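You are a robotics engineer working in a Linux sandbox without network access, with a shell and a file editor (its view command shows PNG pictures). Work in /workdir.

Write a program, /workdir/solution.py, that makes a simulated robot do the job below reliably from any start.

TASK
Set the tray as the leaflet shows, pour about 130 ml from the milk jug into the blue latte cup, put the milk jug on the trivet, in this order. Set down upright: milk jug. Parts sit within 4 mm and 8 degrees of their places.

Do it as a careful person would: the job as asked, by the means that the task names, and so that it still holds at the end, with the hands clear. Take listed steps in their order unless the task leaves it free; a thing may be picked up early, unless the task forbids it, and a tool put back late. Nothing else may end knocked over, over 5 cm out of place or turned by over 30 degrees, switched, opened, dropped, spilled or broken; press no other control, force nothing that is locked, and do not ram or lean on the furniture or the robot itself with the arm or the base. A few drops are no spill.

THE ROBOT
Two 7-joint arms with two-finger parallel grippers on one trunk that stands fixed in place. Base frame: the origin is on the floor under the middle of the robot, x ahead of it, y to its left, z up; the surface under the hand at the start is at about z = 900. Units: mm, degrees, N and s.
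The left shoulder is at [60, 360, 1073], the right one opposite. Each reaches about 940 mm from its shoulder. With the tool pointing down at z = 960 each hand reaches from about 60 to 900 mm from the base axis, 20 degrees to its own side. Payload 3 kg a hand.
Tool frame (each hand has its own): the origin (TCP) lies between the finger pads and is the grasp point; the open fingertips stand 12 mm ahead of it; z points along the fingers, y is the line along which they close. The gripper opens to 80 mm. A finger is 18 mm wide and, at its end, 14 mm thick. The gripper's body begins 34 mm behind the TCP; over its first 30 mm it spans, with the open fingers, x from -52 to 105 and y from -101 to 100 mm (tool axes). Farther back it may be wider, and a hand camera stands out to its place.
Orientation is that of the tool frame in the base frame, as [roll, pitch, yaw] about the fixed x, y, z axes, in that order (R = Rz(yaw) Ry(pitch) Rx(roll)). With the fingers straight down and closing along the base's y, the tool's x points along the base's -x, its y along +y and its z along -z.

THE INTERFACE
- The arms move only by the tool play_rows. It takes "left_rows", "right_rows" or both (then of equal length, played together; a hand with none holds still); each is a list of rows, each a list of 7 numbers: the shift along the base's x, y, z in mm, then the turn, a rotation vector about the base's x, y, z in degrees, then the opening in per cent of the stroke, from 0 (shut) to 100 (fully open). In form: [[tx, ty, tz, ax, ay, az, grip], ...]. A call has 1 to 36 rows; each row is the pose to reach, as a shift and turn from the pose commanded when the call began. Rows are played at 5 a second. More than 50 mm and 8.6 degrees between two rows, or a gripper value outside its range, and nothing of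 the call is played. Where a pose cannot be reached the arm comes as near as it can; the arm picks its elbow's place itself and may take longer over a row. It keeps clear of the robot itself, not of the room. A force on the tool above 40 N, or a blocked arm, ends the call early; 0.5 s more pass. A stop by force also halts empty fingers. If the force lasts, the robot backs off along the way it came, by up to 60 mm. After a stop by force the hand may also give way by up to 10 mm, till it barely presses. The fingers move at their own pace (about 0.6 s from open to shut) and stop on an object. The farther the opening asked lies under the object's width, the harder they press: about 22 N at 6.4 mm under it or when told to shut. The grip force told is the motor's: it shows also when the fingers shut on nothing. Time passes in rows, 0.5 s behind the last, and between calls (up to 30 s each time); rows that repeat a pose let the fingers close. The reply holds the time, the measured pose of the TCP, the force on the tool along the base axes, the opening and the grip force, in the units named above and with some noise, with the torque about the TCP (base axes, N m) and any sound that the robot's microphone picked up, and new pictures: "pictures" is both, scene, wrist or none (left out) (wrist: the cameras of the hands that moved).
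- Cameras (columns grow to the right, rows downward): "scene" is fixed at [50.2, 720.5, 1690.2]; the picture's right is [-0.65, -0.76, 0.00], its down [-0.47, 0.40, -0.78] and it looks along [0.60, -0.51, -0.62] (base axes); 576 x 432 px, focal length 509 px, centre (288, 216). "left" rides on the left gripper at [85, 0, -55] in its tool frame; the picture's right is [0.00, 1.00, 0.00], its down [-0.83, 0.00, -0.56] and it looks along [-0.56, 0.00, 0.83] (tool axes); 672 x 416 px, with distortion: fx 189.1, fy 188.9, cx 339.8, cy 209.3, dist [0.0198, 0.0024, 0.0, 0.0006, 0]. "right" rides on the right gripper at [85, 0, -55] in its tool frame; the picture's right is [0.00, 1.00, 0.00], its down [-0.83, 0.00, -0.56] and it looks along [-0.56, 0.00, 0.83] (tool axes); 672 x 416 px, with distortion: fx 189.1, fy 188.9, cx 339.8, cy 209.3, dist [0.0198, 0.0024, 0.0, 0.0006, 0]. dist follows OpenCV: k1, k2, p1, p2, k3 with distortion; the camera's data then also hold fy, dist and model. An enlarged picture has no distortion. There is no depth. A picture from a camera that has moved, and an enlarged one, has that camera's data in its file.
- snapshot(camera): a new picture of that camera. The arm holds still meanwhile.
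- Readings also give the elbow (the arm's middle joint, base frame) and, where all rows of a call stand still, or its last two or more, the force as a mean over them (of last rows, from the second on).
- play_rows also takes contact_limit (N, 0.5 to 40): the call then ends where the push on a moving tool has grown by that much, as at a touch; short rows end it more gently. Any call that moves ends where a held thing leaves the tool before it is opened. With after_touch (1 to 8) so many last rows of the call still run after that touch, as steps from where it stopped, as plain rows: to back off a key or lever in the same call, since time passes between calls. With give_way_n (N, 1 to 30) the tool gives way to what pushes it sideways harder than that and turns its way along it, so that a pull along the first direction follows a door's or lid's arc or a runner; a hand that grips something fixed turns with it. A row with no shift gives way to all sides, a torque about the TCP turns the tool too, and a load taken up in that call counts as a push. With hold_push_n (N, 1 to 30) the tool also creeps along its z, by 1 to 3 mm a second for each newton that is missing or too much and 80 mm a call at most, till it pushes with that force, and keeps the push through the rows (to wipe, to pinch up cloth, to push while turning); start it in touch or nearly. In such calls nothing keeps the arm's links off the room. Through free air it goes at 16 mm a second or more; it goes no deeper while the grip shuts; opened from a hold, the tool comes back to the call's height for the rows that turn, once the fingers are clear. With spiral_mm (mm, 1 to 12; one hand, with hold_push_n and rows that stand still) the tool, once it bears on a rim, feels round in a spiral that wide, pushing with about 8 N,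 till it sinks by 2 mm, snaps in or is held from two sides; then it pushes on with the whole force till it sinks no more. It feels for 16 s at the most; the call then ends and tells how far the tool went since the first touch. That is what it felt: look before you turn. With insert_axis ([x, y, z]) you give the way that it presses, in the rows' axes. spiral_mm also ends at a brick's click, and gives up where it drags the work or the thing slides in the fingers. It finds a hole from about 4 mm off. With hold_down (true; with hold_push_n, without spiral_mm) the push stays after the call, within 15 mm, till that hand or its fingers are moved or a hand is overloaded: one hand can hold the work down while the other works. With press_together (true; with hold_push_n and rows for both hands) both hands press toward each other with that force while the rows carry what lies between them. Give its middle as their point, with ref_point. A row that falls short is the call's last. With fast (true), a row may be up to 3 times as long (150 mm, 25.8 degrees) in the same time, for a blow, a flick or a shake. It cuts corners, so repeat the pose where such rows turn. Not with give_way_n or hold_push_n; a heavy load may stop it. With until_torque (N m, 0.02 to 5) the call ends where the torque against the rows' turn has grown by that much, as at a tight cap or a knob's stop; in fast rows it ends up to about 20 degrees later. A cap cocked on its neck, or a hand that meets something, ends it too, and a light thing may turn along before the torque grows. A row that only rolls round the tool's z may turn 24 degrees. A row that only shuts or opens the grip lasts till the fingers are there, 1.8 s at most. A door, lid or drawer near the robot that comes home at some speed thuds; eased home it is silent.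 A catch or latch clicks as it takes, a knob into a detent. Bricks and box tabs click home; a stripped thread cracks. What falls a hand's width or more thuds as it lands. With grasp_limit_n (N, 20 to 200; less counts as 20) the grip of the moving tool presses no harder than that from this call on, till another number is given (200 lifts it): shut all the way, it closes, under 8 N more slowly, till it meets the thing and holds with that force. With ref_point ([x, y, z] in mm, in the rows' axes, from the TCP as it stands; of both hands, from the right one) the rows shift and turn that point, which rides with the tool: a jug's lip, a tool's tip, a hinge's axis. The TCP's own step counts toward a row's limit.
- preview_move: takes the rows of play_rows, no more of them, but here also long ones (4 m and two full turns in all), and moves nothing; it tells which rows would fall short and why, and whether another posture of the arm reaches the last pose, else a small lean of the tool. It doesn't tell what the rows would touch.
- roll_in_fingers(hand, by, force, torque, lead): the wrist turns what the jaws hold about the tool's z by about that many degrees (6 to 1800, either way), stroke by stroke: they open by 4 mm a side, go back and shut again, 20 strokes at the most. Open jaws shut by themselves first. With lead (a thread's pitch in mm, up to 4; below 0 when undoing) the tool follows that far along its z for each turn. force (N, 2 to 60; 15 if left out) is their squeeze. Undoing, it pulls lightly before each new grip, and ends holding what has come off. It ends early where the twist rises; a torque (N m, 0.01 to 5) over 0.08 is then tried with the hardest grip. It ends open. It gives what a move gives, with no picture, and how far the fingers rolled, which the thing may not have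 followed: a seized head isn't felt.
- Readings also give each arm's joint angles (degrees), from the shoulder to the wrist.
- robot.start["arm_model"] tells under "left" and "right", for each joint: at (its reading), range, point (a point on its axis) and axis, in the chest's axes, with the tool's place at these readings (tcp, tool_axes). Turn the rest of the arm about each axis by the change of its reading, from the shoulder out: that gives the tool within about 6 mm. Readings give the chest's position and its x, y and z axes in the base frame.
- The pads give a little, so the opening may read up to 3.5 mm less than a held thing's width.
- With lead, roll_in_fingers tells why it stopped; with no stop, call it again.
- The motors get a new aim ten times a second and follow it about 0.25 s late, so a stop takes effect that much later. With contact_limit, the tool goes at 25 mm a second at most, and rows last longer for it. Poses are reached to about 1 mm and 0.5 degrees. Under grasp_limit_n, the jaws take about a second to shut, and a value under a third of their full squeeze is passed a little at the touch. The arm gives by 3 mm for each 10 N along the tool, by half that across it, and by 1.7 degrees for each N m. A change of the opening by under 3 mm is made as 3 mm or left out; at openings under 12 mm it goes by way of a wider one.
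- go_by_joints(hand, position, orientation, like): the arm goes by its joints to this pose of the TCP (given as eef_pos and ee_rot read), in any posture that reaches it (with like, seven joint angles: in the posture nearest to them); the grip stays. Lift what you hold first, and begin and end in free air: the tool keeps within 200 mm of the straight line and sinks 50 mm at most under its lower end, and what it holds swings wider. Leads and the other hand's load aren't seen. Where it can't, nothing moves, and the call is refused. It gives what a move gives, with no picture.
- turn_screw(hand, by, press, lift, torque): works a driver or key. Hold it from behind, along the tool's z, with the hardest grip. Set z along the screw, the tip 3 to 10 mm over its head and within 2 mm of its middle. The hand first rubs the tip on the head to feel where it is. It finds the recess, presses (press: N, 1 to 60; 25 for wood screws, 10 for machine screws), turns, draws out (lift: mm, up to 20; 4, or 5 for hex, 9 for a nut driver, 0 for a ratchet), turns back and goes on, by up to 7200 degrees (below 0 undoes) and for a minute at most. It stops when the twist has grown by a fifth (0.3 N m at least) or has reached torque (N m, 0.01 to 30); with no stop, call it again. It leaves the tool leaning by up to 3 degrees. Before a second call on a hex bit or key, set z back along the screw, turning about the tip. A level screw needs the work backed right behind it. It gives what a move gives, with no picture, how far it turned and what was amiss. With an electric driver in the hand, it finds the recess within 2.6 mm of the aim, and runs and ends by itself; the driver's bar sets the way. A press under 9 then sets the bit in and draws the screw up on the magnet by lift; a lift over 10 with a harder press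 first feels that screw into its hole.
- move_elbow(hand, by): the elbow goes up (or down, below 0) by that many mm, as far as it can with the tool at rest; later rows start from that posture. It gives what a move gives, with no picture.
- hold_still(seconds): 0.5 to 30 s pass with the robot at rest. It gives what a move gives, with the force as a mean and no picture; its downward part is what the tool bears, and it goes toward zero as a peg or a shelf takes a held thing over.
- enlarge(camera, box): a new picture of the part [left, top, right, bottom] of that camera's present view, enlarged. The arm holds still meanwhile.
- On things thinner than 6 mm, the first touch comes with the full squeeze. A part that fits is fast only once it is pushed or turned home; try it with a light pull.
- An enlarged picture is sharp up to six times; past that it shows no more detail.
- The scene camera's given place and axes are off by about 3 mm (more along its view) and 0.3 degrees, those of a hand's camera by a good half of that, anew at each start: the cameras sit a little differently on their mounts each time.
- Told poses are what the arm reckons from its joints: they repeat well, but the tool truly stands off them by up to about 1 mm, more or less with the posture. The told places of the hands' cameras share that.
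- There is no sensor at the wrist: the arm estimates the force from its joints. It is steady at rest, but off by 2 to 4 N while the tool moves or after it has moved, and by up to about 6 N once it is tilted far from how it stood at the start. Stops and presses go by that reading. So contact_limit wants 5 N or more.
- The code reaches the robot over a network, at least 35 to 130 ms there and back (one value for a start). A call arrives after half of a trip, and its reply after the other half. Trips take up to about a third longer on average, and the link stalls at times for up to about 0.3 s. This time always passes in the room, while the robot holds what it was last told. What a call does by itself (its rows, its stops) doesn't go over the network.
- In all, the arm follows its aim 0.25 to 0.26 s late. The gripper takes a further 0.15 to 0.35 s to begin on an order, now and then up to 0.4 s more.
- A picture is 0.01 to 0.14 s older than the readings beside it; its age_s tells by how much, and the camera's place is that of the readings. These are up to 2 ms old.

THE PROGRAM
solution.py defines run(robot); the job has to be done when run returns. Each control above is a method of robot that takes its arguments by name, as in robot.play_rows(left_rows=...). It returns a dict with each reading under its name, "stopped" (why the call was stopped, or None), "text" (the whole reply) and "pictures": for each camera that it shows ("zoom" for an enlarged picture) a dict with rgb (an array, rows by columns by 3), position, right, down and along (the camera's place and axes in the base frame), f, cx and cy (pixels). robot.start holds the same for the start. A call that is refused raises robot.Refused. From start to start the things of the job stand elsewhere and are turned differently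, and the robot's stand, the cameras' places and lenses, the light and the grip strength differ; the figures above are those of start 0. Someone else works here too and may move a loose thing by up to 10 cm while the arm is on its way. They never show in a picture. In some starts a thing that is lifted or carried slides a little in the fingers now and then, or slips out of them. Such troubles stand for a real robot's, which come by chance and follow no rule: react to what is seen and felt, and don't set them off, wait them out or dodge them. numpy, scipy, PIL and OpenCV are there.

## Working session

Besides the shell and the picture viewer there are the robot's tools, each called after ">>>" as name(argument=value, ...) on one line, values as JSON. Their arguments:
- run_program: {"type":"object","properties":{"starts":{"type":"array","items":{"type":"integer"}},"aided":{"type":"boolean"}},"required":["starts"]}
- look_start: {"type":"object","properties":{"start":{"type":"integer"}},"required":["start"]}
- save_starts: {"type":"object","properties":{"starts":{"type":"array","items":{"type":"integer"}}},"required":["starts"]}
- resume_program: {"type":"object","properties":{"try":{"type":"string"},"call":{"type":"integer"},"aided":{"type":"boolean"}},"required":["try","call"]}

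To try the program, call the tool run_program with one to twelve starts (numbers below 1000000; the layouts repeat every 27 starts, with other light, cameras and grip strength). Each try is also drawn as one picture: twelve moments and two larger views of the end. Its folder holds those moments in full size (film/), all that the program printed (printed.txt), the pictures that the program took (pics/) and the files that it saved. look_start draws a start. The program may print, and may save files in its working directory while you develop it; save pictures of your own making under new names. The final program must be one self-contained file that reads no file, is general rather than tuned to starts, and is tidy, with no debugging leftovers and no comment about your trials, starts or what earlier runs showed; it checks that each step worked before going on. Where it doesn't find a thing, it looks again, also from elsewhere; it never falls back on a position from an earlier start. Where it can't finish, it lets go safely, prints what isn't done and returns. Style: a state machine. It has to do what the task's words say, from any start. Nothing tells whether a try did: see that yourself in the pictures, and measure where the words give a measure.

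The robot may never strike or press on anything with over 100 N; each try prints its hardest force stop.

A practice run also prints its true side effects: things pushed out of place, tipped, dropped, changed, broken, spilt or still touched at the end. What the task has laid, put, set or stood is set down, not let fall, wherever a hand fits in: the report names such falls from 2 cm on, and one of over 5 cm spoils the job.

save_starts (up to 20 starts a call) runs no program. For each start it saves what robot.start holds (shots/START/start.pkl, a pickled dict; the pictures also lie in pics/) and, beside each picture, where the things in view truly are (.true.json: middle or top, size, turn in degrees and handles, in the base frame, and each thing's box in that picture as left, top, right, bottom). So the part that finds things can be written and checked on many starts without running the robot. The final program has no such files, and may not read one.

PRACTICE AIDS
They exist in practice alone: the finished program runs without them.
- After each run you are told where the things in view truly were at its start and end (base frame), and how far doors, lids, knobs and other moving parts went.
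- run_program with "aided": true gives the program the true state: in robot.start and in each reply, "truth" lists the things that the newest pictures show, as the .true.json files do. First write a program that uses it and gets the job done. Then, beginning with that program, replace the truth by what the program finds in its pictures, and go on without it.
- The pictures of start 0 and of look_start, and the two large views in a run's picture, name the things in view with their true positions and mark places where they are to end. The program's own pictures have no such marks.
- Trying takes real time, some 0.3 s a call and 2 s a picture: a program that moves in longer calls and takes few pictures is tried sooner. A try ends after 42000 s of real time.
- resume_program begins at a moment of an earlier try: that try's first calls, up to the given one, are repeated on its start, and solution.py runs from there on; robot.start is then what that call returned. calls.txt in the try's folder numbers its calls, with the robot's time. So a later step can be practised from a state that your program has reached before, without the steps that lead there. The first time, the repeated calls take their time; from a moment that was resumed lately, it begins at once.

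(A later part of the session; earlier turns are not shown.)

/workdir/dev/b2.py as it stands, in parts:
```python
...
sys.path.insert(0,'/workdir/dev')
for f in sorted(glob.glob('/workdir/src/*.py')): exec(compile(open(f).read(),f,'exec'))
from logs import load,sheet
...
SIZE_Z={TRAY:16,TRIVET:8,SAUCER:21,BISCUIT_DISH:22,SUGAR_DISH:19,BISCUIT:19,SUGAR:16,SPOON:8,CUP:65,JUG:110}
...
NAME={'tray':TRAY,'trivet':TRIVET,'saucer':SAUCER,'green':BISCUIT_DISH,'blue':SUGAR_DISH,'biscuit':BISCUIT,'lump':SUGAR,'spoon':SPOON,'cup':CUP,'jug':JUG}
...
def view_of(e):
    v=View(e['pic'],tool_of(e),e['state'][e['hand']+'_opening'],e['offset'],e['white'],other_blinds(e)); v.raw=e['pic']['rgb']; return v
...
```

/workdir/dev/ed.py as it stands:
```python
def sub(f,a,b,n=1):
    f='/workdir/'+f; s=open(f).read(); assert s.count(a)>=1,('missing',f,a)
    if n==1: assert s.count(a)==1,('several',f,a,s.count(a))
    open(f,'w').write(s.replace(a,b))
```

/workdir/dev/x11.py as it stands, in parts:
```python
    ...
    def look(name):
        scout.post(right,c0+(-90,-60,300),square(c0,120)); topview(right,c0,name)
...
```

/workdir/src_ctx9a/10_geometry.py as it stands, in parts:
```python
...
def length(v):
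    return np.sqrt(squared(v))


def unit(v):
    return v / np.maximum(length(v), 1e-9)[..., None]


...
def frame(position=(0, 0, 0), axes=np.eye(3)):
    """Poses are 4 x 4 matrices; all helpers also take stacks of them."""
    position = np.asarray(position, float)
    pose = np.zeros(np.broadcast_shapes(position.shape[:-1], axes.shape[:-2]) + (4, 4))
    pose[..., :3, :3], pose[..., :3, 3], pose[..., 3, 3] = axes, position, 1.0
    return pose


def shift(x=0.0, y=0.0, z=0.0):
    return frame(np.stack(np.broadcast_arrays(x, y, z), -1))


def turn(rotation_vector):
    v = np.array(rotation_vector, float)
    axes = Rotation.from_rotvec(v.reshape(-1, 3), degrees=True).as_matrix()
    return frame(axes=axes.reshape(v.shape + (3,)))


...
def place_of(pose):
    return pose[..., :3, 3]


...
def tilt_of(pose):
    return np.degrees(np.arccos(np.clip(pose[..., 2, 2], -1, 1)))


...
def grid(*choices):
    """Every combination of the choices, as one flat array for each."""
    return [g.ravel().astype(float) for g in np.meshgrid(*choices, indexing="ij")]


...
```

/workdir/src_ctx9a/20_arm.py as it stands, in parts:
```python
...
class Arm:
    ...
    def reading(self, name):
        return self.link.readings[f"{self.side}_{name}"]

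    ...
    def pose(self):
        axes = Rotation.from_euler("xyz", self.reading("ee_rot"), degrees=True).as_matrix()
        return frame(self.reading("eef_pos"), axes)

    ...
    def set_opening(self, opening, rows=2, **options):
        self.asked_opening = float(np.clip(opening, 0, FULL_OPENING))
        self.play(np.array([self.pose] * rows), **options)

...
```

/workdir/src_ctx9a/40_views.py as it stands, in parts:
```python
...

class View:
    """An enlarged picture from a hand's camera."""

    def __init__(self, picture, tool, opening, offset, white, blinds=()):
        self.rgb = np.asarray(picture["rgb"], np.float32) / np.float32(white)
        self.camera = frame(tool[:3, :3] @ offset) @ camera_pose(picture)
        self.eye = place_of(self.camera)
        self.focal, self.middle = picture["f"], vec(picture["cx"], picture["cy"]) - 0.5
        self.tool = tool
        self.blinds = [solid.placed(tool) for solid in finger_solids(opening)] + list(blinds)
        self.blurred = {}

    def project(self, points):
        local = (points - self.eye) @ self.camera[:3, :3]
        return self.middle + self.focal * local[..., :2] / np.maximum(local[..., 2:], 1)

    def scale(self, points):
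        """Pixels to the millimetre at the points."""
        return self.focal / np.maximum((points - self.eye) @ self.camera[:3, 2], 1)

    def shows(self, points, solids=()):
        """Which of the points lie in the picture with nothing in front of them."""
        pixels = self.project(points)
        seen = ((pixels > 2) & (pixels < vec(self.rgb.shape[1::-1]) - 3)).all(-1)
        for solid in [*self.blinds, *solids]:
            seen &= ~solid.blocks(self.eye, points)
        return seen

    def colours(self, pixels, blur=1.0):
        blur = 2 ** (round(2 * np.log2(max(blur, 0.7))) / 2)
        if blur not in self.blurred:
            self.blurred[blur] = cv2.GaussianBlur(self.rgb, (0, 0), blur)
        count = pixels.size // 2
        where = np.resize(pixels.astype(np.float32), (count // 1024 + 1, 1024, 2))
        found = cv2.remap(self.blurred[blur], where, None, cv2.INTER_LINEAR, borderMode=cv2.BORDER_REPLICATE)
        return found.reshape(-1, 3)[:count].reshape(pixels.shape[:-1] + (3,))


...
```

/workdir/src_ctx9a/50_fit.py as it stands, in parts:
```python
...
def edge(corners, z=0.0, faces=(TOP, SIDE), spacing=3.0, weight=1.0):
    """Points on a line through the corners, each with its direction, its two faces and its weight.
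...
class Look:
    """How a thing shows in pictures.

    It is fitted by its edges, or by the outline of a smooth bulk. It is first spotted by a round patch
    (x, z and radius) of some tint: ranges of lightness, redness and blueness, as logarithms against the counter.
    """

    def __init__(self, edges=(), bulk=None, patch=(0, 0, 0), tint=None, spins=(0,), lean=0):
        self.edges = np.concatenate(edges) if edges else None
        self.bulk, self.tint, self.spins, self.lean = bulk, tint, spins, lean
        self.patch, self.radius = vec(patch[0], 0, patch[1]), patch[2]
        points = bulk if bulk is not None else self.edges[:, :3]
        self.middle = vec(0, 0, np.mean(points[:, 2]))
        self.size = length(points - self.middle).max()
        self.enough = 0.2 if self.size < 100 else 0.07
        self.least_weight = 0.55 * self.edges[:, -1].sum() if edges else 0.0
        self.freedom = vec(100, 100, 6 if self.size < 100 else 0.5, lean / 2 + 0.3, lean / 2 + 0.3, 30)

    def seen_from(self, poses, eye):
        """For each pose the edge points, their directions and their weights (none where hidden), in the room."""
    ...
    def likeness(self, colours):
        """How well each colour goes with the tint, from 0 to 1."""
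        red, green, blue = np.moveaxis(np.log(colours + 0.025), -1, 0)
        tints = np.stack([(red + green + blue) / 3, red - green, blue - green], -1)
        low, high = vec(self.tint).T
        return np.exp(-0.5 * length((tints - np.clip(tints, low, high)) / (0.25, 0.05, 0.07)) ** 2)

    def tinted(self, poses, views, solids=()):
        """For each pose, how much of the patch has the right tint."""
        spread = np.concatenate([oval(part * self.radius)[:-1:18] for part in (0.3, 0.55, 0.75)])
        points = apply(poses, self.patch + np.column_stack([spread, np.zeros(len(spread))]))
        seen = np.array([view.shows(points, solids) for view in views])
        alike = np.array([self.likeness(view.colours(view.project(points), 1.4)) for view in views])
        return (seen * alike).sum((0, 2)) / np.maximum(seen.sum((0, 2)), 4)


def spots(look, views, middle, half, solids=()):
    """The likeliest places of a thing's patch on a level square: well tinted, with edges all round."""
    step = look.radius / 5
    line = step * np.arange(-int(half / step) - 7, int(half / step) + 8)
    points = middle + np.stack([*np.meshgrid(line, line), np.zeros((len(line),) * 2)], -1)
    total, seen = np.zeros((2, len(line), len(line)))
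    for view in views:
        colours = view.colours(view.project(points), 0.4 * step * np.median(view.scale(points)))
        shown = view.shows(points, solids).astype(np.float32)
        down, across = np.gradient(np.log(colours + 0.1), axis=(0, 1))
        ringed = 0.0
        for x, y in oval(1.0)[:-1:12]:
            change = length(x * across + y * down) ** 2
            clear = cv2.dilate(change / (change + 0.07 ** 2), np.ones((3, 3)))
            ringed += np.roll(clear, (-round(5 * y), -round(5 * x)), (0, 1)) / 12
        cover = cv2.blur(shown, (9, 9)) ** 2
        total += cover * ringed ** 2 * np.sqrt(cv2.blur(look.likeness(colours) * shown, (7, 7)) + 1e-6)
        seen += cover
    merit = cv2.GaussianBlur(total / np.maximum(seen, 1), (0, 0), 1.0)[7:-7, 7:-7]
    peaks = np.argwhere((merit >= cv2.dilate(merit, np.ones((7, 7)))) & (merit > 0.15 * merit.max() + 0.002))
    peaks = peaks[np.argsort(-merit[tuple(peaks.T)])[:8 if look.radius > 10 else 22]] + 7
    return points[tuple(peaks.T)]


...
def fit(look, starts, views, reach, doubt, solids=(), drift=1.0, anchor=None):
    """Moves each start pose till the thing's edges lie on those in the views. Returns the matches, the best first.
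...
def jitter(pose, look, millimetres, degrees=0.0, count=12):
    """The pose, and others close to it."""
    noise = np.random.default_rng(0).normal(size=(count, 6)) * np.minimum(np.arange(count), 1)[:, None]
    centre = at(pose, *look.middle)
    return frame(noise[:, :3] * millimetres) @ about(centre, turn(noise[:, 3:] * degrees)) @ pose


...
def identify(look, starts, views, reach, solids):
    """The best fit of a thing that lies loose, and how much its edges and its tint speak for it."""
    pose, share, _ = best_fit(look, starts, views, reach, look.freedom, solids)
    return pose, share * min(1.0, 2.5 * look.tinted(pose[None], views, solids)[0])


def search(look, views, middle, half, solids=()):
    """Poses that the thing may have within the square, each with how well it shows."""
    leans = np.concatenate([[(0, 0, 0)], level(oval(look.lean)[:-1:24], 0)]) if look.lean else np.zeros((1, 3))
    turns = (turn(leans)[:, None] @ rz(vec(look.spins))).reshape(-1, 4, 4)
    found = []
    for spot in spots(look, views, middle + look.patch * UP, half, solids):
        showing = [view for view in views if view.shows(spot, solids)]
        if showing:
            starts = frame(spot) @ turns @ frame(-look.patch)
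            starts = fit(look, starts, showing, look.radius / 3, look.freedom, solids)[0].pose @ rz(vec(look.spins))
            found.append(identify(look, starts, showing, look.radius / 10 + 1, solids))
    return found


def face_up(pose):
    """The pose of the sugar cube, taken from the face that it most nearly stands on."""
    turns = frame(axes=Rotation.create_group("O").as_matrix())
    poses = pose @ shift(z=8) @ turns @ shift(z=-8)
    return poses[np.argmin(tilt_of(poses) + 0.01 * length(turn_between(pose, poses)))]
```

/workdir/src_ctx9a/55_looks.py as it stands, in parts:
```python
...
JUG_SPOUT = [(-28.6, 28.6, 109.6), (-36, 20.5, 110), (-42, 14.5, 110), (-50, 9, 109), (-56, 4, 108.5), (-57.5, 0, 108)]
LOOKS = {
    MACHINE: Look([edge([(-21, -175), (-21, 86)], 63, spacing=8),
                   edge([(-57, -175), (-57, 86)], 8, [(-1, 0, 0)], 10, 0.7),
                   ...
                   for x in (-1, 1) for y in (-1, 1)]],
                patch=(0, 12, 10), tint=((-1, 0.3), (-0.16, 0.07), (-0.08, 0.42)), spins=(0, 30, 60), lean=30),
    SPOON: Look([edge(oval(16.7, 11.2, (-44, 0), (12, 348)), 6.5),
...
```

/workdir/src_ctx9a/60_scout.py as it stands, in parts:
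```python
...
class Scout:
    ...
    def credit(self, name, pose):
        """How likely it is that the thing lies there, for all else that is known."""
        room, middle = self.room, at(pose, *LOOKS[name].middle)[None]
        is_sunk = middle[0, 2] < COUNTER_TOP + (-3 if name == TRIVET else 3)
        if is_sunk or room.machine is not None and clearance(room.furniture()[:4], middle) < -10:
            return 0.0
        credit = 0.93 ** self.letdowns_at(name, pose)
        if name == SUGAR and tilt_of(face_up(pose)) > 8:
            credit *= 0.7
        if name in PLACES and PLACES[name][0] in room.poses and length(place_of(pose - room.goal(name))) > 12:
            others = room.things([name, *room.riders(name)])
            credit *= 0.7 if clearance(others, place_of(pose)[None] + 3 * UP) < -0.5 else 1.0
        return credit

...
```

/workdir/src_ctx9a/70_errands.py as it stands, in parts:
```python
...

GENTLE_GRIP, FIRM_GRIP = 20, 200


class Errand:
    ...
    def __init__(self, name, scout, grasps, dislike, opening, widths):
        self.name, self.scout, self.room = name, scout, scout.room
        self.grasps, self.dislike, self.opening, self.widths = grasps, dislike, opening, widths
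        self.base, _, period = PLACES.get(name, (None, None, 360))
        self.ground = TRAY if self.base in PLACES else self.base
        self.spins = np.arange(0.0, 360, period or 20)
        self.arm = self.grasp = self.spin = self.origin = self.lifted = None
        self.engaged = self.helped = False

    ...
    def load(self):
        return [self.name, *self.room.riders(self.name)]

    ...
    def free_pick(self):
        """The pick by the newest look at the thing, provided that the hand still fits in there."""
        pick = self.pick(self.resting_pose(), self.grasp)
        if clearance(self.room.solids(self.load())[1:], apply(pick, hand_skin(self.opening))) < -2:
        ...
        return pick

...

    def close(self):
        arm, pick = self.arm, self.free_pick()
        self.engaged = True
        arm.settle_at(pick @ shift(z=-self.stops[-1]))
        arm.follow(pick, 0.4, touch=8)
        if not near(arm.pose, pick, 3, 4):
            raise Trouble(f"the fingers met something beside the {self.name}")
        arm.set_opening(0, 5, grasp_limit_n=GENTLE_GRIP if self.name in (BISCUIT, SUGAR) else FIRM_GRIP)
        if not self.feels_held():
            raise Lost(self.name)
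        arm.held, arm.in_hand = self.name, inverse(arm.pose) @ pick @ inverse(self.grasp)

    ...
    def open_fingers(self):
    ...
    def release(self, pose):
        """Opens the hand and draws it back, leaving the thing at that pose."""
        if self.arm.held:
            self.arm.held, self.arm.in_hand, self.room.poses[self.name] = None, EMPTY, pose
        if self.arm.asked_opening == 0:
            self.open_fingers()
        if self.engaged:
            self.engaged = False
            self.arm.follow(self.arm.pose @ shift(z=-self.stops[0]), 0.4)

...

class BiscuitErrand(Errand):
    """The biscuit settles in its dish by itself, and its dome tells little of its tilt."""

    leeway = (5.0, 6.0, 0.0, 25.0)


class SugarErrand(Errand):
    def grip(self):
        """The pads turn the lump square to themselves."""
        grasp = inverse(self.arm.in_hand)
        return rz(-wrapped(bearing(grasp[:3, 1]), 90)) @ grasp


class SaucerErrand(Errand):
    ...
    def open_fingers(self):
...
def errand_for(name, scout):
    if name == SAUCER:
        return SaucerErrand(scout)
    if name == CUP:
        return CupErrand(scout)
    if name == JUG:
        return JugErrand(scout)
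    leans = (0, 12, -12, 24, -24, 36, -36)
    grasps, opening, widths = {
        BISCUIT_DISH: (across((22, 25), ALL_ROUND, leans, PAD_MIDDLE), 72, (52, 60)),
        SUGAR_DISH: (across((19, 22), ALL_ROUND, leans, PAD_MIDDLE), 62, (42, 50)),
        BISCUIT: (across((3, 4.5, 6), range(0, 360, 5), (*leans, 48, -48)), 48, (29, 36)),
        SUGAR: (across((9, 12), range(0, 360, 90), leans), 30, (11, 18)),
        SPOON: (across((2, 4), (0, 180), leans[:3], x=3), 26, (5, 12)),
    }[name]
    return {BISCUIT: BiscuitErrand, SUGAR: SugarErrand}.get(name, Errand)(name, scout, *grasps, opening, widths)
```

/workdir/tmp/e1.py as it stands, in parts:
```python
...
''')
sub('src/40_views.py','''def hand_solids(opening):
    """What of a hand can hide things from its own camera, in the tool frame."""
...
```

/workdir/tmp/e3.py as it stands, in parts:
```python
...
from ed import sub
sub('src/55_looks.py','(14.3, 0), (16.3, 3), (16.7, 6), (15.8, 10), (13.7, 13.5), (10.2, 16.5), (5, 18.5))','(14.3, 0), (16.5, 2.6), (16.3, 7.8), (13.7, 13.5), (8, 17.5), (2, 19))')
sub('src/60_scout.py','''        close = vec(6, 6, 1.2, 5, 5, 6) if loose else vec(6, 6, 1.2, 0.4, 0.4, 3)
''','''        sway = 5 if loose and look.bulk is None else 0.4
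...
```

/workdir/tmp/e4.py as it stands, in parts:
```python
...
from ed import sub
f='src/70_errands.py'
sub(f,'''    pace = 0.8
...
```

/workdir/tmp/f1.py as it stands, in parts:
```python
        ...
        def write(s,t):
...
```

View /workdir/tmp/b.png

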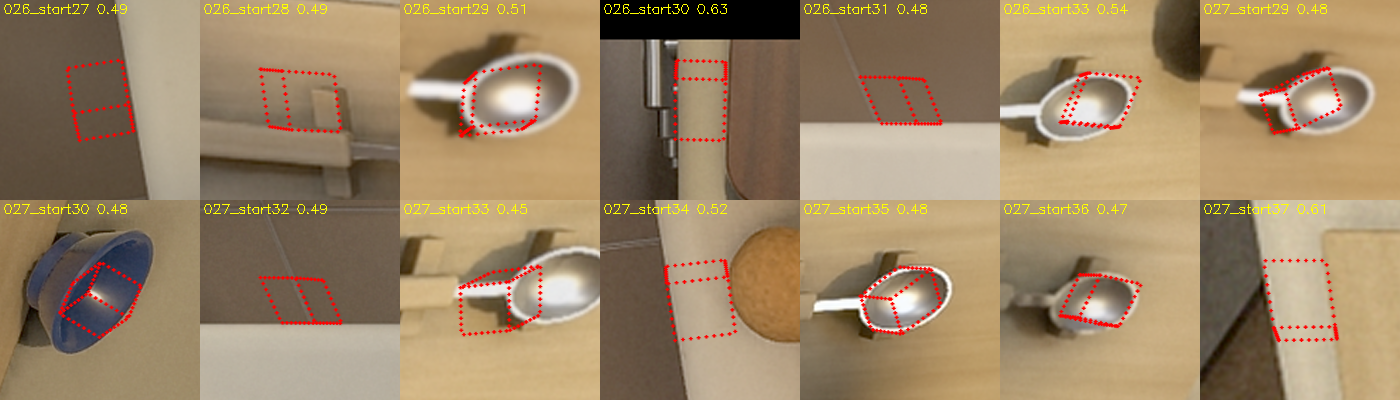

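```bash
cd /workdir/dev && export OMP_NUM_THREADS=1 OPENBLAS_NUM_THREADS=1; cat ed.py; python3 - <<'E'
from ed import sub
sub('40_views','''        self.blurred = {}
''','''        self.filtered = {}
''')
sub('40_views','''    def colours(self, pixels, blur=1.0):
        blur = 2 ** (round(2 * np.log2(max(blur, 0.7))) / 2)
        if blur not in self.blurred:
            self.blurred[blur] = cv2.GaussianBlur(self.rgb, (0, 0), blur)
        count = pixels.size // 2
        where = np.resize(pixels.astype(np.float32), (count // 1024 + 1, 1024, 2))
        found = cv2.remap(self.blurred[blur], where, None, cv2.INTER_LINEAR, borderMode=cv2.BORDER_REPLICATE)
        return found.reshape(-1, 3)[:count].reshape(pixels.shape[:-1] + (3,))
''','''    def sample(self, pixels, size=1.0, lens=blurred):
        """The colours at the pixels, or what else a filter of that size makes of the picture."""
        size = 2 ** (round(2 * np.log2(max(size, 0.7))) / 2)
        if (lens, size) not in self.filtered:
            self.filtered[lens, size] = lens(self.rgb, size)
        count = pixels.size // 2
        where = np.resize(np.asarray(pixels, np.float32), (count // 1024 + 1, 1024, 2))
        found = cv2.remap(self.filtered[lens, size], where, None, cv2.INTER_LINEAR, borderMode=cv2.BORDER_REPLICATE)
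        return found.reshape(-1, found.shape[-1])[:count].reshape(pixels.shape[:-1] + (-1,))
''')
sub('40_views','''class View:
''','''def blurred(image, size):
    return cv2.GaussianBlur(image, (0, 0), size)


def grain(image, size):
    """Which way edges run, however faint, as the cosine and sine of twice their angle. Stripes cancel out."""
    down, across = np.gradient(size * np.log(blurred(image, max(0.55 * size, 0.7)) + 0.1), axis=(0, 1))
    doubled = np.dstack([(down ** 2 - across ** 2).mean(-1), -2 * (down * across).mean(-1)])
    doubled /= length(doubled)[..., None] + 0.03 ** 2
    return blurred(doubled, size) - blurred(doubled, 4 * size)


class View:
''')
import glob
for f in glob.glob('/workdir/src/*.py'):
    s=open(f).read()
    if 'view.colours(' in s: open(f,'w').write(s.replace('view.colours(','view.sample('))
sub('50_fit','''    (x, z and radius) of some tint: ranges of lightness, redness and blueness, as logarithms against the counter.
    """

    def __init__(self, edges=(), bulk=None, patch=(0, 0, 0), tint=None, spins=(0,), lean=0):
        self.edges = np.concatenate(edges) if edges else None
        self.bulk, self.tint, self.spins, self.lean = bulk, tint, spins, lean
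''','''    (x, z and radius) of some tint: ranges of lightness, redness and blueness, as logarithms against the counter.
    A thing too faint for that has its ways to lie listed, and is tried in each of them everywhere.
    """

    def __init__(self, edges=(), bulk=None, patch=(0, 0, 0), tint=None, spins=(0,), lean=0, lies=None):
        self.edges = np.concatenate(edges) if edges else None
        self.bulk, self.tint, self.spins, self.lean, self.lies = bulk, tint, spins, lean, lies
''')
sub('50_fit','''def spots(look, views, middle, half, solids=()):
    """The likeliest places of a thing's patch on a level square: well tinted, with edges all round."""
''','''def summits(merit, width, count):
    """The rows and the columns of the highest peaks."""
    peaks = np.argwhere((merit >= cv2.dilate(merit, np.ones((width, width)))) & (merit > 0.15 * merit.max() + 0.002))
    return tuple(peaks[np.argsort(-merit[tuple(peaks.T)])[:count]].T)


def spots(look, views, middle, half):
    """The likeliest places of a thing's patch on a level square: well tinted, with edges all round."""
''')
sub('50_fit',"        shown = view.shows(points, solids).astype(np.float32)","        shown = view.shows(points).astype(np.float32)")
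sub('50_fit','''    merit = cv2.GaussianBlur(total / np.maximum(seen, 1), (0, 0), 1.0)[7:-7, 7:-7]
    peaks = np.argwhere((merit >= cv2.dilate(merit, np.ones((7, 7)))) & (merit > 0.15 * merit.max() + 0.002))
    peaks = peaks[np.argsort(-merit[tuple(peaks.T)])[:8 if look.radius > 10 else 22]] + 7
    return points[tuple(peaks.T)]
''','''    return points[7:-7, 7:-7][summits(blurred(total / np.maximum(seen, 1), 1.0)[7:-7, 7:-7], 7, 8)]


def glance(look, poses, view, shifts=np.zeros((1, 2))):
    """How well the picture's grain follows the thing's edges, for each shift in pixels and each pose."""
    points, along, weights = [part[:, ::3] for part in look.seen_from(poses, view.eye)]
    pixels = view.project(points)
    x, y = np.moveaxis(unit(view.project(points + 0.1 * along) - pixels), -1, 0)
    doubled = np.stack([x * x - y * y, 2 * x * y], -1) * (weights / weights.sum(1, keepdims=True))[..., None]
    found = view.sample(np.float32(shifts[:, None, None]) + np.float32(pixels), view.scale(points).mean(), grain)
    return np.einsum("spek,pek->sp", found, np.float32(doubled))


def sweep(look, views, middle, half):
    """The likeliest poses of a faint thing within the square, which is gone through block by block."""
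    block, found = np.stack(grid(range(-30, 30, 3), range(-30, 30, 3), (0,)), -1), []
    for x, y in zip(*grid(*[np.arange(-half, half + 30, 60)] * 2)):
        poses = shift(middle[0] + x, middle[1] + y) @ look.lies
        centre = at(poses, *look.middle).mean(0)
        total, seen = np.zeros((len(block), len(poses))), np.zeros((len(block), 1))
        for view in views:
            shown = view.shows(centre + block)
            if shown.any():
                pixels = view.project(centre + block[shown])
                tinted = np.sqrt(look.likeness(view.sample(pixels, 3.0)))[:, None]
                total[shown] += tinted * glance(look, poses, view, pixels - view.project(centre))
                seen[shown] += 1
        merits = total / np.maximum(seen, 1.5)
        for i in np.ravel_multi_index(summits(merits.max(1).reshape(20, 20), 3, 4), (20, 20)):
            found.append((merits[i].max(), frame(block[i]) @ poses[np.argmax(merits[i])]))
    return [pose for _, pose in sorted(found, key=lambda pair: -pair[0])[:14]]
''')
sub('50_fit','''    return pose, share * min(1.0, 2.5 * look.tinted(pose[None], views, solids)[0])
''','''    if look.lies is not None and views:
        share *= np.clip(np.mean([glance(look, pose[None], view) for view in views]) / 0.27, 0, 1)
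    return pose, share * min(1.0, 2.5 * look.tinted(pose[None], views, solids)[0])
''')
s=open('/workdir/src/50_fit.py').read()
a=s.index('def search('); b=s.index('def face_up')
s=s[:a]+'''def leanings(angle, count):
    """Turns by that angle about level axes all round."""
    return turn(place_of(rz(np.arange(count) * 360 / count) @ shift(x=angle)))


def search(look, views, middle, half):
    """Poses that the thing may have within the square, each with how well it shows."""
    if look.lies is not None:
        guesses = [jitter(pose, look, 1.5, 8) for pose in sweep(look, views, middle, half)]
    else:
        leans = np.concatenate([[frame()], leanings(look.lean, 6 * bool(look.lean))])
        turns = (leans[:, None] @ rz(vec(look.spins))).reshape(-1, 4, 4) @ frame(-look.patch)
        guesses = [frame(spot) @ turns for spot in spots(look, views, middle + look.patch * UP, half)]
    found = []
    for starts in guesses:
        showing = [view for view in views if view.shows(at(starts[0], *look.patch))]
        if showing:
            if look.lies is None:
                starts = fit(look, starts, showing, look.radius / 3, look.freedom)[0].pose @ rz(vec(look.spins))
            found.append(identify(look, starts, showing, look.radius / 10 + 1, ()))
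    return found


'''+s[b:]
open('/workdir/src/50_fit.py','w').write(s)
sub('55_looks','''LOOKS = {
''','''# The lump stands on the counter, on the board or in its dish, or it leans on the board's edge.
LUMP_LIES = (np.concatenate([shift(z=vec(COUNTER_TOP, BOARD_TOP, BOARD_TOP + 8.5) + 8),
                             shift(z=COUNTER_TOP + 12.5) @ leanings(28, 8)])[:, None]
             @ rz(np.arange(0, 90, 15)) @ shift(z=-8)).reshape(-1, 4, 4)
LOOKS = {
''')
sub('55_looks','''                patch=(0, 12, 10), tint=((-1, 0.3), (-0.16, 0.07), (-0.08, 0.42)), spins=(0, 30, 60), lean=30),''','''                patch=(0, 12, 10), tint=((-1, 0.3), (-0.16, 0.07), (-0.08, 0.42)), spins=(0, 30, 60), lean=30,
                lies=LUMP_LIES),''')
sub('60_scout','''        if name == SUGAR and tilt_of(face_up(pose)) > 8:
            credit *= 0.7
''','')
# gentle grip
sub('70_errands','''GENTLE_GRIP, FIRM_GRIP = 20, 200
''','''GENTLE_GRIP, FIRM_GRIP = 20, 200
''')
sub('70_errands','''        arm.set_opening(0, 5, grasp_limit_n=GENTLE_GRIP if self.name in (BISCUIT, SUGAR) else FIRM_GRIP)
        if not''','''        self.squeeze()
        if not''')
sub('70_errands','''    def close(self):
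        arm, pick = self.arm, self.free_pick()
''','''    def squeeze(self):
        self.arm.set_opening(0, 5, grasp_limit_n=FIRM_GRIP)

    def close(self):
        arm, pick = self.arm, self.free_pick()
''')
sub('70_errands','''        if self.arm.asked_opening == 0:
            self.open_fingers()''','''        if self.arm.asked_opening < self.opening and self.arm.asked_opening <= self.widths[0]:
            self.open_fingers()''')
sub('70_errands','''class BiscuitErrand(Errand):
''','''class BrittleErrand(Errand):
    """Jaws that are told to shut overshoot their limit, so they are sent only a little under the thing's width."""

    def squeeze(self):
        for opening in (self.widths[0], self.widths[0] - 3):
            self.arm.set_opening(opening, 4, grasp_limit_n=GENTLE_GRIP)
            if self.arm.reading("grip_force") > 5:
                break

    def feels_held(self):
        return super().feels_held() and self.arm.reading("grip_force") > 2


class BiscuitErrand(BrittleErrand):
''')
sub('70_errands','class SugarErrand(Errand):','class SugarErrand(BrittleErrand):')
sub('70_errands','48, (29, 36)),','48, (29.4, 36)),')
sub('70_errands','30, (11, 18)),','30, (12.5, 18)),')
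E
cd ..; grep -n "asked_opening" src/*.py; cat > tmp/c3.py <<'E'
import sys,time; sys.path.insert(0,'/workdir/dev')
from b2 import *
n=NAME[sys.argv[1]]
for o in pickle.load(open('/workdir/tmp/tiles.pkl','rb')):
    if not any(a in o['run'] for a in sys.argv[2:]): continue
    for e in o['tiles']: e['pic']['rgb']=cv2.imdecode(e['pic']['png'],1)
    V=[view_of(e) for e in o['tiles']]
    t=o['truth'].get(n); c=vec(t['centre']); mid=place_of(o['beliefs'][TRAY])+(30,-370,9); t0=time.time()
    R=sorted(search(LOOKS[n],V,mid,230),key=lambda r:-r[1]); d=lambda P:length(at(P,0,0,SIZE_Z[n]/2)-c)
    print(o['run'],c[2],' '.join('%.2f%s'%(m,'*' if d(P)<5 else '~' if d(P)<20 else '') for P,m in R[:6]),'%.1fs'%(time.time()-t0),flush=True)
E
python3 tmp/c3.py lump 017 018 025 > tmp/o1.txt & python3 tmp/c3.py lump 026 027 > tmp/o2.txt; wait; cat tmp/o1.txt tmp/o2.txt; python3 tmp/c3.py green 027_start3[0-4]  027_start30 027_start37
```

```text
def sub(f,a,b,n=1):
    f='/workdir/'+f; s=open(f).read(); assert s.count(a)>=1,('missing',f,a)
    if n==1: assert s.count(a)==1,('several',f,a,s.count(a))
    open(f,'w').write(s.replace(a,b))
src/20_arm.py:212:        self.asked_opening = min(self.opening, FULL_OPENING)
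src/20_arm.py:234:        opening = max(self.asked_opening if not self.held else 0, self.opening)
src/20_arm.py:254:        grip = np.full((len(poses), 1), 100 * self.asked_opening / FULL_OPENING)
src/20_arm.py:259:        self.asked_opening = float(np.clip(opening, 0, FULL_OPENING))
src/60_scout.py:21:            arm.asked_opening = FULL_OPENING
src/70_errands.py:148:        arm.asked_opening = self.opening
src/70_errands.py:251:        if self.arm.asked_opening == 0:
017_start0 918.0 0.72* 0.53 0.52 0.49 0.48 0.45 9.4s
017_start18 908.0 0.63* 0.52 0.46 0.45 0.43 0.43 11.0s
017_start5 918.0 0.71* 0.55 0.52 0.48 0.48 0.45 9.8s
018_start13 918.0 0.75* 0.53 0.51 0.50 0.48 0.46 9.5s
018_start18 908.0 0.62* 0.51 0.44 0.44 0.43 0.43 10.4s
018_start3 918.0 0.72* 0.61 0.48 0.47 0.47 0.47 8.3s
018_start5 918.0 0.72* 0.50 0.50 0.47 0.47 0.46 9.5s
025_start20 918.0 0.70* 0.52 0.47 0.45 0.44 0.44 10.4s
025_start22 918.0 0.73* 0.54 0.51 0.50 0.49 0.47 11.1s
025_start3 918.0 0.71* 0.61 0.49 0.47 0.46 0.46 8.5s
026_start27 918.0 0.73* 0.52 0.52 0.46 0.45 0.45 9.4s
026_start28 918.0 0.78* 0.53 0.49 0.49 0.48 0.46 9.1s
026_start29 908.0 0.57* 0.50 0.48 0.47 0.45 0.44 8.5s
026_start30 918.0 0.70* 0.61 0.49 0.48 0.47 0.47 9.1s
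026_start31 918.0 0.74* 0.48 0.47 0.46 0.46 0.44 11.0s
026_start33 918.0 0.72* 0.51 0.51 0.50 0.49 0.46 9.7s
027_start29 908.0 0.58* 0.54 0.51 0.48 0.46 0.46 8.8s
027_start30 918.0 0.70* 0.63 0.51 0.49 0.47 0.45 9.2s
027_start32 918.0 0.74* 0.51 0.48 0.46 0.46 0.44 9.7s
027_start33 918.0 0.72* 0.51 0.51 0.48 0.46 0.45 9.9s
027_start34 918.0 0.71* 0.52 0.51 0.50 0.49 0.48 9.7s
027_start35 912.0 0.52 0.47 0.46 0.46 0.43 0.43 9.7s
027_start36 918.0 0.71* 0.50 0.46 0.46 0.45 0.44 10.7s
027_start37 918.0 0.76* 0.61 0.60 0.57 0.56 0.55 9.3s
027_start30 918.0 0.58* 0.21 0.9s
027_start37 918.0 0.61* 0.13 0.11 0.07 0.01 2.0sTraceback (most recent call last):
  File "<stdin>", line 2, in <module>
  File "/workdir/dev/ed.py", line 2, in sub
    f='/workdir/'+f; s=open(f).read(); assert s.count(a)>=1,('missing',f,a)
                       ~~~~^^^
FileNotFoundError: [Errno 2] No such file or directory: '/workdir/40_views'
```

```bash
cd /workdir/dev && export OMP_NUM_THREADS=1 OPENBLAS_NUM_THREADS=1; cat > ed.py <<'E'
def sub(f,a,b,n=1):
    f='/workdir/'+(f if '/' in f else f'src/{f}.py'); s=open(f).read(); assert s.count(a)>=1,('missing',f,a)
    if n==1: assert s.count(a)==1,('several',f,a,s.count(a))
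    open(f,'w').write(s.replace(a,b))
E
python3 - <<'E'
from ed import sub
sub('40_views','''        self.blurred = {}
''','''        self.filtered = {}
''')
sub('40_views','''    def colours(self, pixels, blur=1.0):
        blur = 2 ** (round(2 * np.log2(max(blur, 0.7))) / 2)
        if blur not in self.blurred:
            self.blurred[blur] = cv2.GaussianBlur(self.rgb, (0, 0), blur)
        count = pixels.size // 2
        where = np.resize(pixels.astype(np.float32), (count // 1024 + 1, 1024, 2))
        found = cv2.remap(self.blurred[blur], where, None, cv2.INTER_LINEAR, borderMode=cv2.BORDER_REPLICATE)
        return found.reshape(-1, 3)[:count].reshape(pixels.shape[:-1] + (3,))
''','''    def sample(self, pixels, size=1.0, lens=blurred):
        """The colours at the pixels, or what else a filter of that size makes of the picture."""
        size = 2 ** (round(2 * np.log2(max(size, 0.7))) / 2)
        if (lens, size) not in self.filtered:
            self.filtered[lens, size] = lens(self.rgb, size)
        count = pixels.size // 2
        where = np.resize(np.asarray(pixels, np.float32), (count // 1024 + 1, 1024, 2))
        found = cv2.remap(self.filtered[lens, size], where, None, cv2.INTER_LINEAR, borderMode=cv2.BORDER_REPLICATE)
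        return found.reshape(-1, found.shape[-1])[:count].reshape(pixels.shape[:-1] + found.shape[-1:])
''')
sub('40_views','''class View:
''','''def blurred(image, size):
    return cv2.GaussianBlur(image, (0, 0), size)


def grain(image, size):
    """Which way edges run, however faint, as the cosine and sine of twice their angle. Stripes cancel out."""
    down, across = np.gradient(size * np.log(blurred(image, max(0.55 * size, 0.7)) + 0.1), axis=(0, 1))
    doubled = np.dstack([(down ** 2 - across ** 2).mean(-1), -2 * (down * across).mean(-1)])
    doubled /= length(doubled)[..., None] + 0.03 ** 2
    return blurred(doubled, size) - blurred(doubled, 4 * size)


class View:
''')
import glob
for f in glob.glob('/workdir/src/*.py'):
    s=open(f).read()
    if 'view.colours(' in s: open(f,'w').write(s.replace('view.colours(','view.sample('))
sub('50_fit','''    (x, z and radius) of some tint: ranges of lightness, redness and blueness, as logarithms against the counter.
    """

    def __init__(self, edges=(), bulk=None, patch=(0, 0, 0), tint=None, spins=(0,), lean=0):
        self.edges = np.concatenate(edges) if edges else None
        self.bulk, self.tint, self.spins, self.lean = bulk, tint, spins, lean
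''','''    (x, z and radius) of some tint: ranges of lightness, redness and blueness, as logarithms against the counter.
    A thing too faint for that has its ways to lie listed, and is tried in each of them everywhere.
    """

    def __init__(self, edges=(), bulk=None, patch=(0, 0, 0), tint=None, spins=(0,), lean=0, lies=None):
        self.edges = np.concatenate(edges) if edges else None
        self.bulk, self.tint, self.spins, self.lean, self.lies = bulk, tint, spins, lean, lies
''')
sub('50_fit','''def spots(look, views, middle, half, solids=()):
    """The likeliest places of a thing's patch on a level square: well tinted, with edges all round."""
''','''def summits(merit, width, count):
    """The rows and the columns of the highest peaks."""
    peaks = np.argwhere((merit >= cv2.dilate(merit, np.ones((width, width)))) & (merit > 0.15 * merit.max() + 0.002))
    return tuple(peaks[np.argsort(-merit[tuple(peaks.T)])[:count]].T)


def spots(look, views, middle, half):
    """The likeliest places of a thing's patch on a level square: well tinted, with edges all round."""
''')
sub('50_fit',"        shown = view.shows(points, solids).astype(np.float32)","        shown = view.shows(points).astype(np.float32)")
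sub('50_fit','''    merit = cv2.GaussianBlur(total / np.maximum(seen, 1), (0, 0), 1.0)[7:-7, 7:-7]
    peaks = np.argwhere((merit >= cv2.dilate(merit, np.ones((7, 7)))) & (merit > 0.15 * merit.max() + 0.002))
    peaks = peaks[np.argsort(-merit[tuple(peaks.T)])[:8 if look.radius > 10 else 22]] + 7
    return points[tuple(peaks.T)]
''','''    return points[7:-7, 7:-7][summits(blurred(total / np.maximum(seen, 1), 1.0)[7:-7, 7:-7], 7, 8)]


def glance(look, poses, view, shifts=np.zeros((1, 2))):
    """How well the picture's grain follows the thing's edges, for each shift in pixels and each pose."""
    points, along, weights = [part[:, ::3] for part in look.seen_from(poses, view.eye)]
    pixels = view.project(points)
    x, y = np.moveaxis(unit(view.project(points + 0.1 * along) - pixels), -1, 0)
    doubled = np.stack([x * x - y * y, 2 * x * y], -1) * (weights / weights.sum(1, keepdims=True))[..., None]
    found = view.sample(np.float32(shifts[:, None, None]) + np.float32(pixels), view.scale(points).mean(), grain)
    return np.einsum("spek,pek->sp", found, np.float32(doubled))


def sweep(look, views, middle, half):
    """The likeliest poses of a faint thing within the square, which is gone through block by block."""
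    block, found = np.stack(grid(range(-30, 30, 3), range(-30, 30, 3), (0,)), -1), []
    for x, y in zip(*grid(*[np.arange(-half, half + 30, 60)] * 2)):
        poses = shift(middle[0] + x, middle[1] + y) @ look.lies
        centre = at(poses, *look.middle).mean(0)
        total, seen = np.zeros((len(block), len(poses))), np.zeros((len(block), 1))
        for view in views:
            shown = view.shows(centre + block)
            if shown.any():
                pixels = view.project(centre + block[shown])
                tinted = np.sqrt(look.likeness(view.sample(pixels, 3.0)))[:, None]
                total[shown] += tinted * glance(look, poses, view, pixels - view.project(centre))
                seen[shown] += 1
        merits = total / np.maximum(seen, 1.5)
        for i in np.ravel_multi_index(summits(merits.max(1).reshape(20, 20), 3, 4), (20, 20)):
            found.append((merits[i].max(), frame(block[i]) @ poses[np.argmax(merits[i])]))
    return [pose for _, pose in sorted(found, key=lambda pair: -pair[0])[:14]]
''')
sub('50_fit','''    return pose, share * min(1.0, 2.5 * look.tinted(pose[None], views, solids)[0])
''','''    if look.lies is not None and views:
        share *= np.clip(np.mean([glance(look, pose[None], view) for view in views]) / 0.27, 0, 1)
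    return pose, share * min(1.0, 2.5 * look.tinted(pose[None], views, solids)[0])
''')
s=open('/workdir/src/50_fit.py').read()
a=s.index('def search('); b=s.index('def face_up')
s=s[:a]+'''def leanings(angle, count):
    """Turns by that angle about level axes all round."""
    return turn(place_of(rz(np.linspace(0, 360, count, endpoint=False)) @ shift(x=angle)))


def search(look, views, middle, half):
    """Poses that the thing may have within the square, each with how well it shows."""
    if look.lies is not None:
        guesses = [jitter(pose, look, 1.5, 8) for pose in sweep(look, views, middle, half)]
    else:
        leans = np.concatenate([[frame()], leanings(look.lean, 6)])[:7 if look.lean else 1]
        turns = (leans[:, None] @ rz(vec(look.spins))).reshape(-1, 4, 4) @ frame(-look.patch)
        guesses = [frame(spot) @ turns for spot in spots(look, views, middle + look.patch * UP, half)]
    found = []
    for starts in guesses:
        showing = [view for view in views if view.shows(at(starts[0], *look.patch))]
        if showing:
            if look.lies is None:
                starts = fit(look, starts, showing, look.radius / 3, look.freedom)[0].pose @ rz(vec(look.spins))
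            found.append(identify(look, starts, showing, look.radius / 10 + 1, ()))
    return found


'''+s[b:]
open('/workdir/src/50_fit.py','w').write(s)
sub('55_looks','''LOOKS = {
''','''# The lump stands on the counter, on the board or in its dish, or it leans on the board's edge.
LUMP_LIES = (np.concatenate([shift(z=vec(COUNTER_TOP, BOARD_TOP, BOARD_TOP + 8.5) + 8),
                             shift(z=COUNTER_TOP + 12.5) @ leanings(28, 8)])[:, None]
             @ rz(np.arange(0, 90, 15)) @ shift(z=-8)).reshape(-1, 4, 4)
LOOKS = {
''')
sub('55_looks','''                patch=(0, 12, 10), tint=((-1, 0.3), (-0.16, 0.07), (-0.08, 0.42)), spins=(0, 30, 60), lean=30),''','''                patch=(0, 12, 10), tint=((-1, 0.3), (-0.16, 0.07), (-0.08, 0.42)), spins=(0, 30, 60), lean=30,
                lies=LUMP_LIES),''')
sub('60_scout','''        if name == SUGAR and tilt_of(face_up(pose)) > 8:
            credit *= 0.7
''','')
# gentle grip
sub('70_errands','''        arm.set_opening(0, 5, grasp_limit_n=GENTLE_GRIP if self.name in (BISCUIT, SUGAR) else FIRM_GRIP)
        if not''','''        self.shut = True
        self.squeeze()
        if not''')
sub('70_errands','self.engaged = self.helped = False','self.engaged = self.shut = self.helped = False')
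sub('70_errands','''    def close(self):
        arm, pick = self.arm, self.free_pick()
''','''    def squeeze(self):
        self.arm.set_opening(0, 5, grasp_limit_n=FIRM_GRIP)

    def close(self):
        arm, pick = self.arm, self.free_pick()
''')
sub('70_errands','''        if self.arm.asked_opening == 0:
            self.open_fingers()''','''        if self.shut:
            self.shut = False
            self.open_fingers()''')
sub('70_errands','''class BiscuitErrand(Errand):
''','''class BrittleErrand(Errand):
    """Jaws that are told to shut overshoot their limit, so they are sent only a little under the thing's width."""

    def squeeze(self):
        for opening in (self.widths[0], self.widths[0] - 3):
            self.arm.set_opening(opening, 4, grasp_limit_n=GENTLE_GRIP)
            if self.arm.reading("grip_force") > 4:
                break

    def feels_held(self):
        return super().feels_held() and self.arm.reading("grip_force") > 2


class BiscuitErrand(BrittleErrand):
''')
sub('70_errands','class SugarErrand(Errand):','class SugarErrand(BrittleErrand):')
sub('70_errands','48, (29, 36)),','48, (29.4, 36)),')
sub('70_errands','30, (11, 18)),','30, (12.5, 18)),')
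E
cd ..; python3 tmp/c3.py lump 017 018 025 > tmp/o1.txt & python3 tmp/c3.py lump 026 027 > tmp/o2.txt; wait; cat tmp/o1.txt tmp/o2.txt; python3 tmp/c3.py green 027_start30 027_start37
```

```text
017_start0 918.0 0.72* 0.72* 0.42* 0.31 0.30 0.29 7.3s
017_start18 908.0 0.62* 0.62* 0.33 0.29 0.29 0.26 7.0s
017_start5 918.0 0.72* 0.72* 0.40 0.39 0.39 0.39 7.3s
018_start13 918.0 0.75* 0.57~ 0.40 0.37 0.34 0.32 7.5s
018_start18 908.0 0.59* 0.58* 0.36 0.32 0.27 0.24 6.8s
018_start3 918.0 0.72* 0.44 0.35 0.33 0.30 0.29 6.7s
018_start5 918.0 0.72* 0.38 0.36 0.34 0.32 0.30 7.0s
025_start20 918.0 0.68* 0.35 0.34 0.29 0.26 0.26 7.3s
025_start22 918.0 0.73* 0.42 0.40 0.38 0.34 0.32 6.6s
025_start3 918.0 0.71* 0.45 0.33 0.32 0.29 0.26 6.7s
026_start27 918.0 0.73* 0.72* 0.36 0.27 0.27 0.24 7.1s
026_start28 918.0 0.77* 0.33 0.30 0.29 0.23 0.22 6.8s
026_start29 908.0 0.47* 0.39 0.33 0.28 0.27 0.27 6.8s
026_start30 918.0 0.70* 0.36 0.36 0.35 0.30 0.30 6.5s
026_start31 918.0 0.74* 0.74* 0.68* 0.34 0.33 0.32 7.7s
026_start33 918.0 0.72* 0.52 0.50 0.45~ 0.39 0.32 7.4s
027_start29 908.0 0.53* 0.40 0.30 0.29 0.25 0.25 7.0s
027_start30 918.0 0.70* 0.37 0.35 0.34 0.30 0.29 6.6s
027_start32 918.0 0.74* 0.32 0.29 0.27 0.26 0.26 6.6s
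027_start33 918.0 0.72* 0.72* 0.62 0.53 0.46 0.43~ 6.8s
027_start34 918.0 0.70* 0.42 0.42 0.38 0.38 0.38 6.5s
027_start35 912.0 0.69* 0.34 0.32 0.32 0.31 0.31 6.0s
027_start36 918.0 0.70* 0.70* 0.46~ 0.31 0.30 0.29 6.9s
027_start37 918.0 0.77* 0.76* 0.45 0.38 0.36 0.35 6.0s
027_start30 918.0 0.58* 0.21 0.9s
027_start37 918.0 0.61* 0.13 0.11 0.07 0.01 2.0s
```

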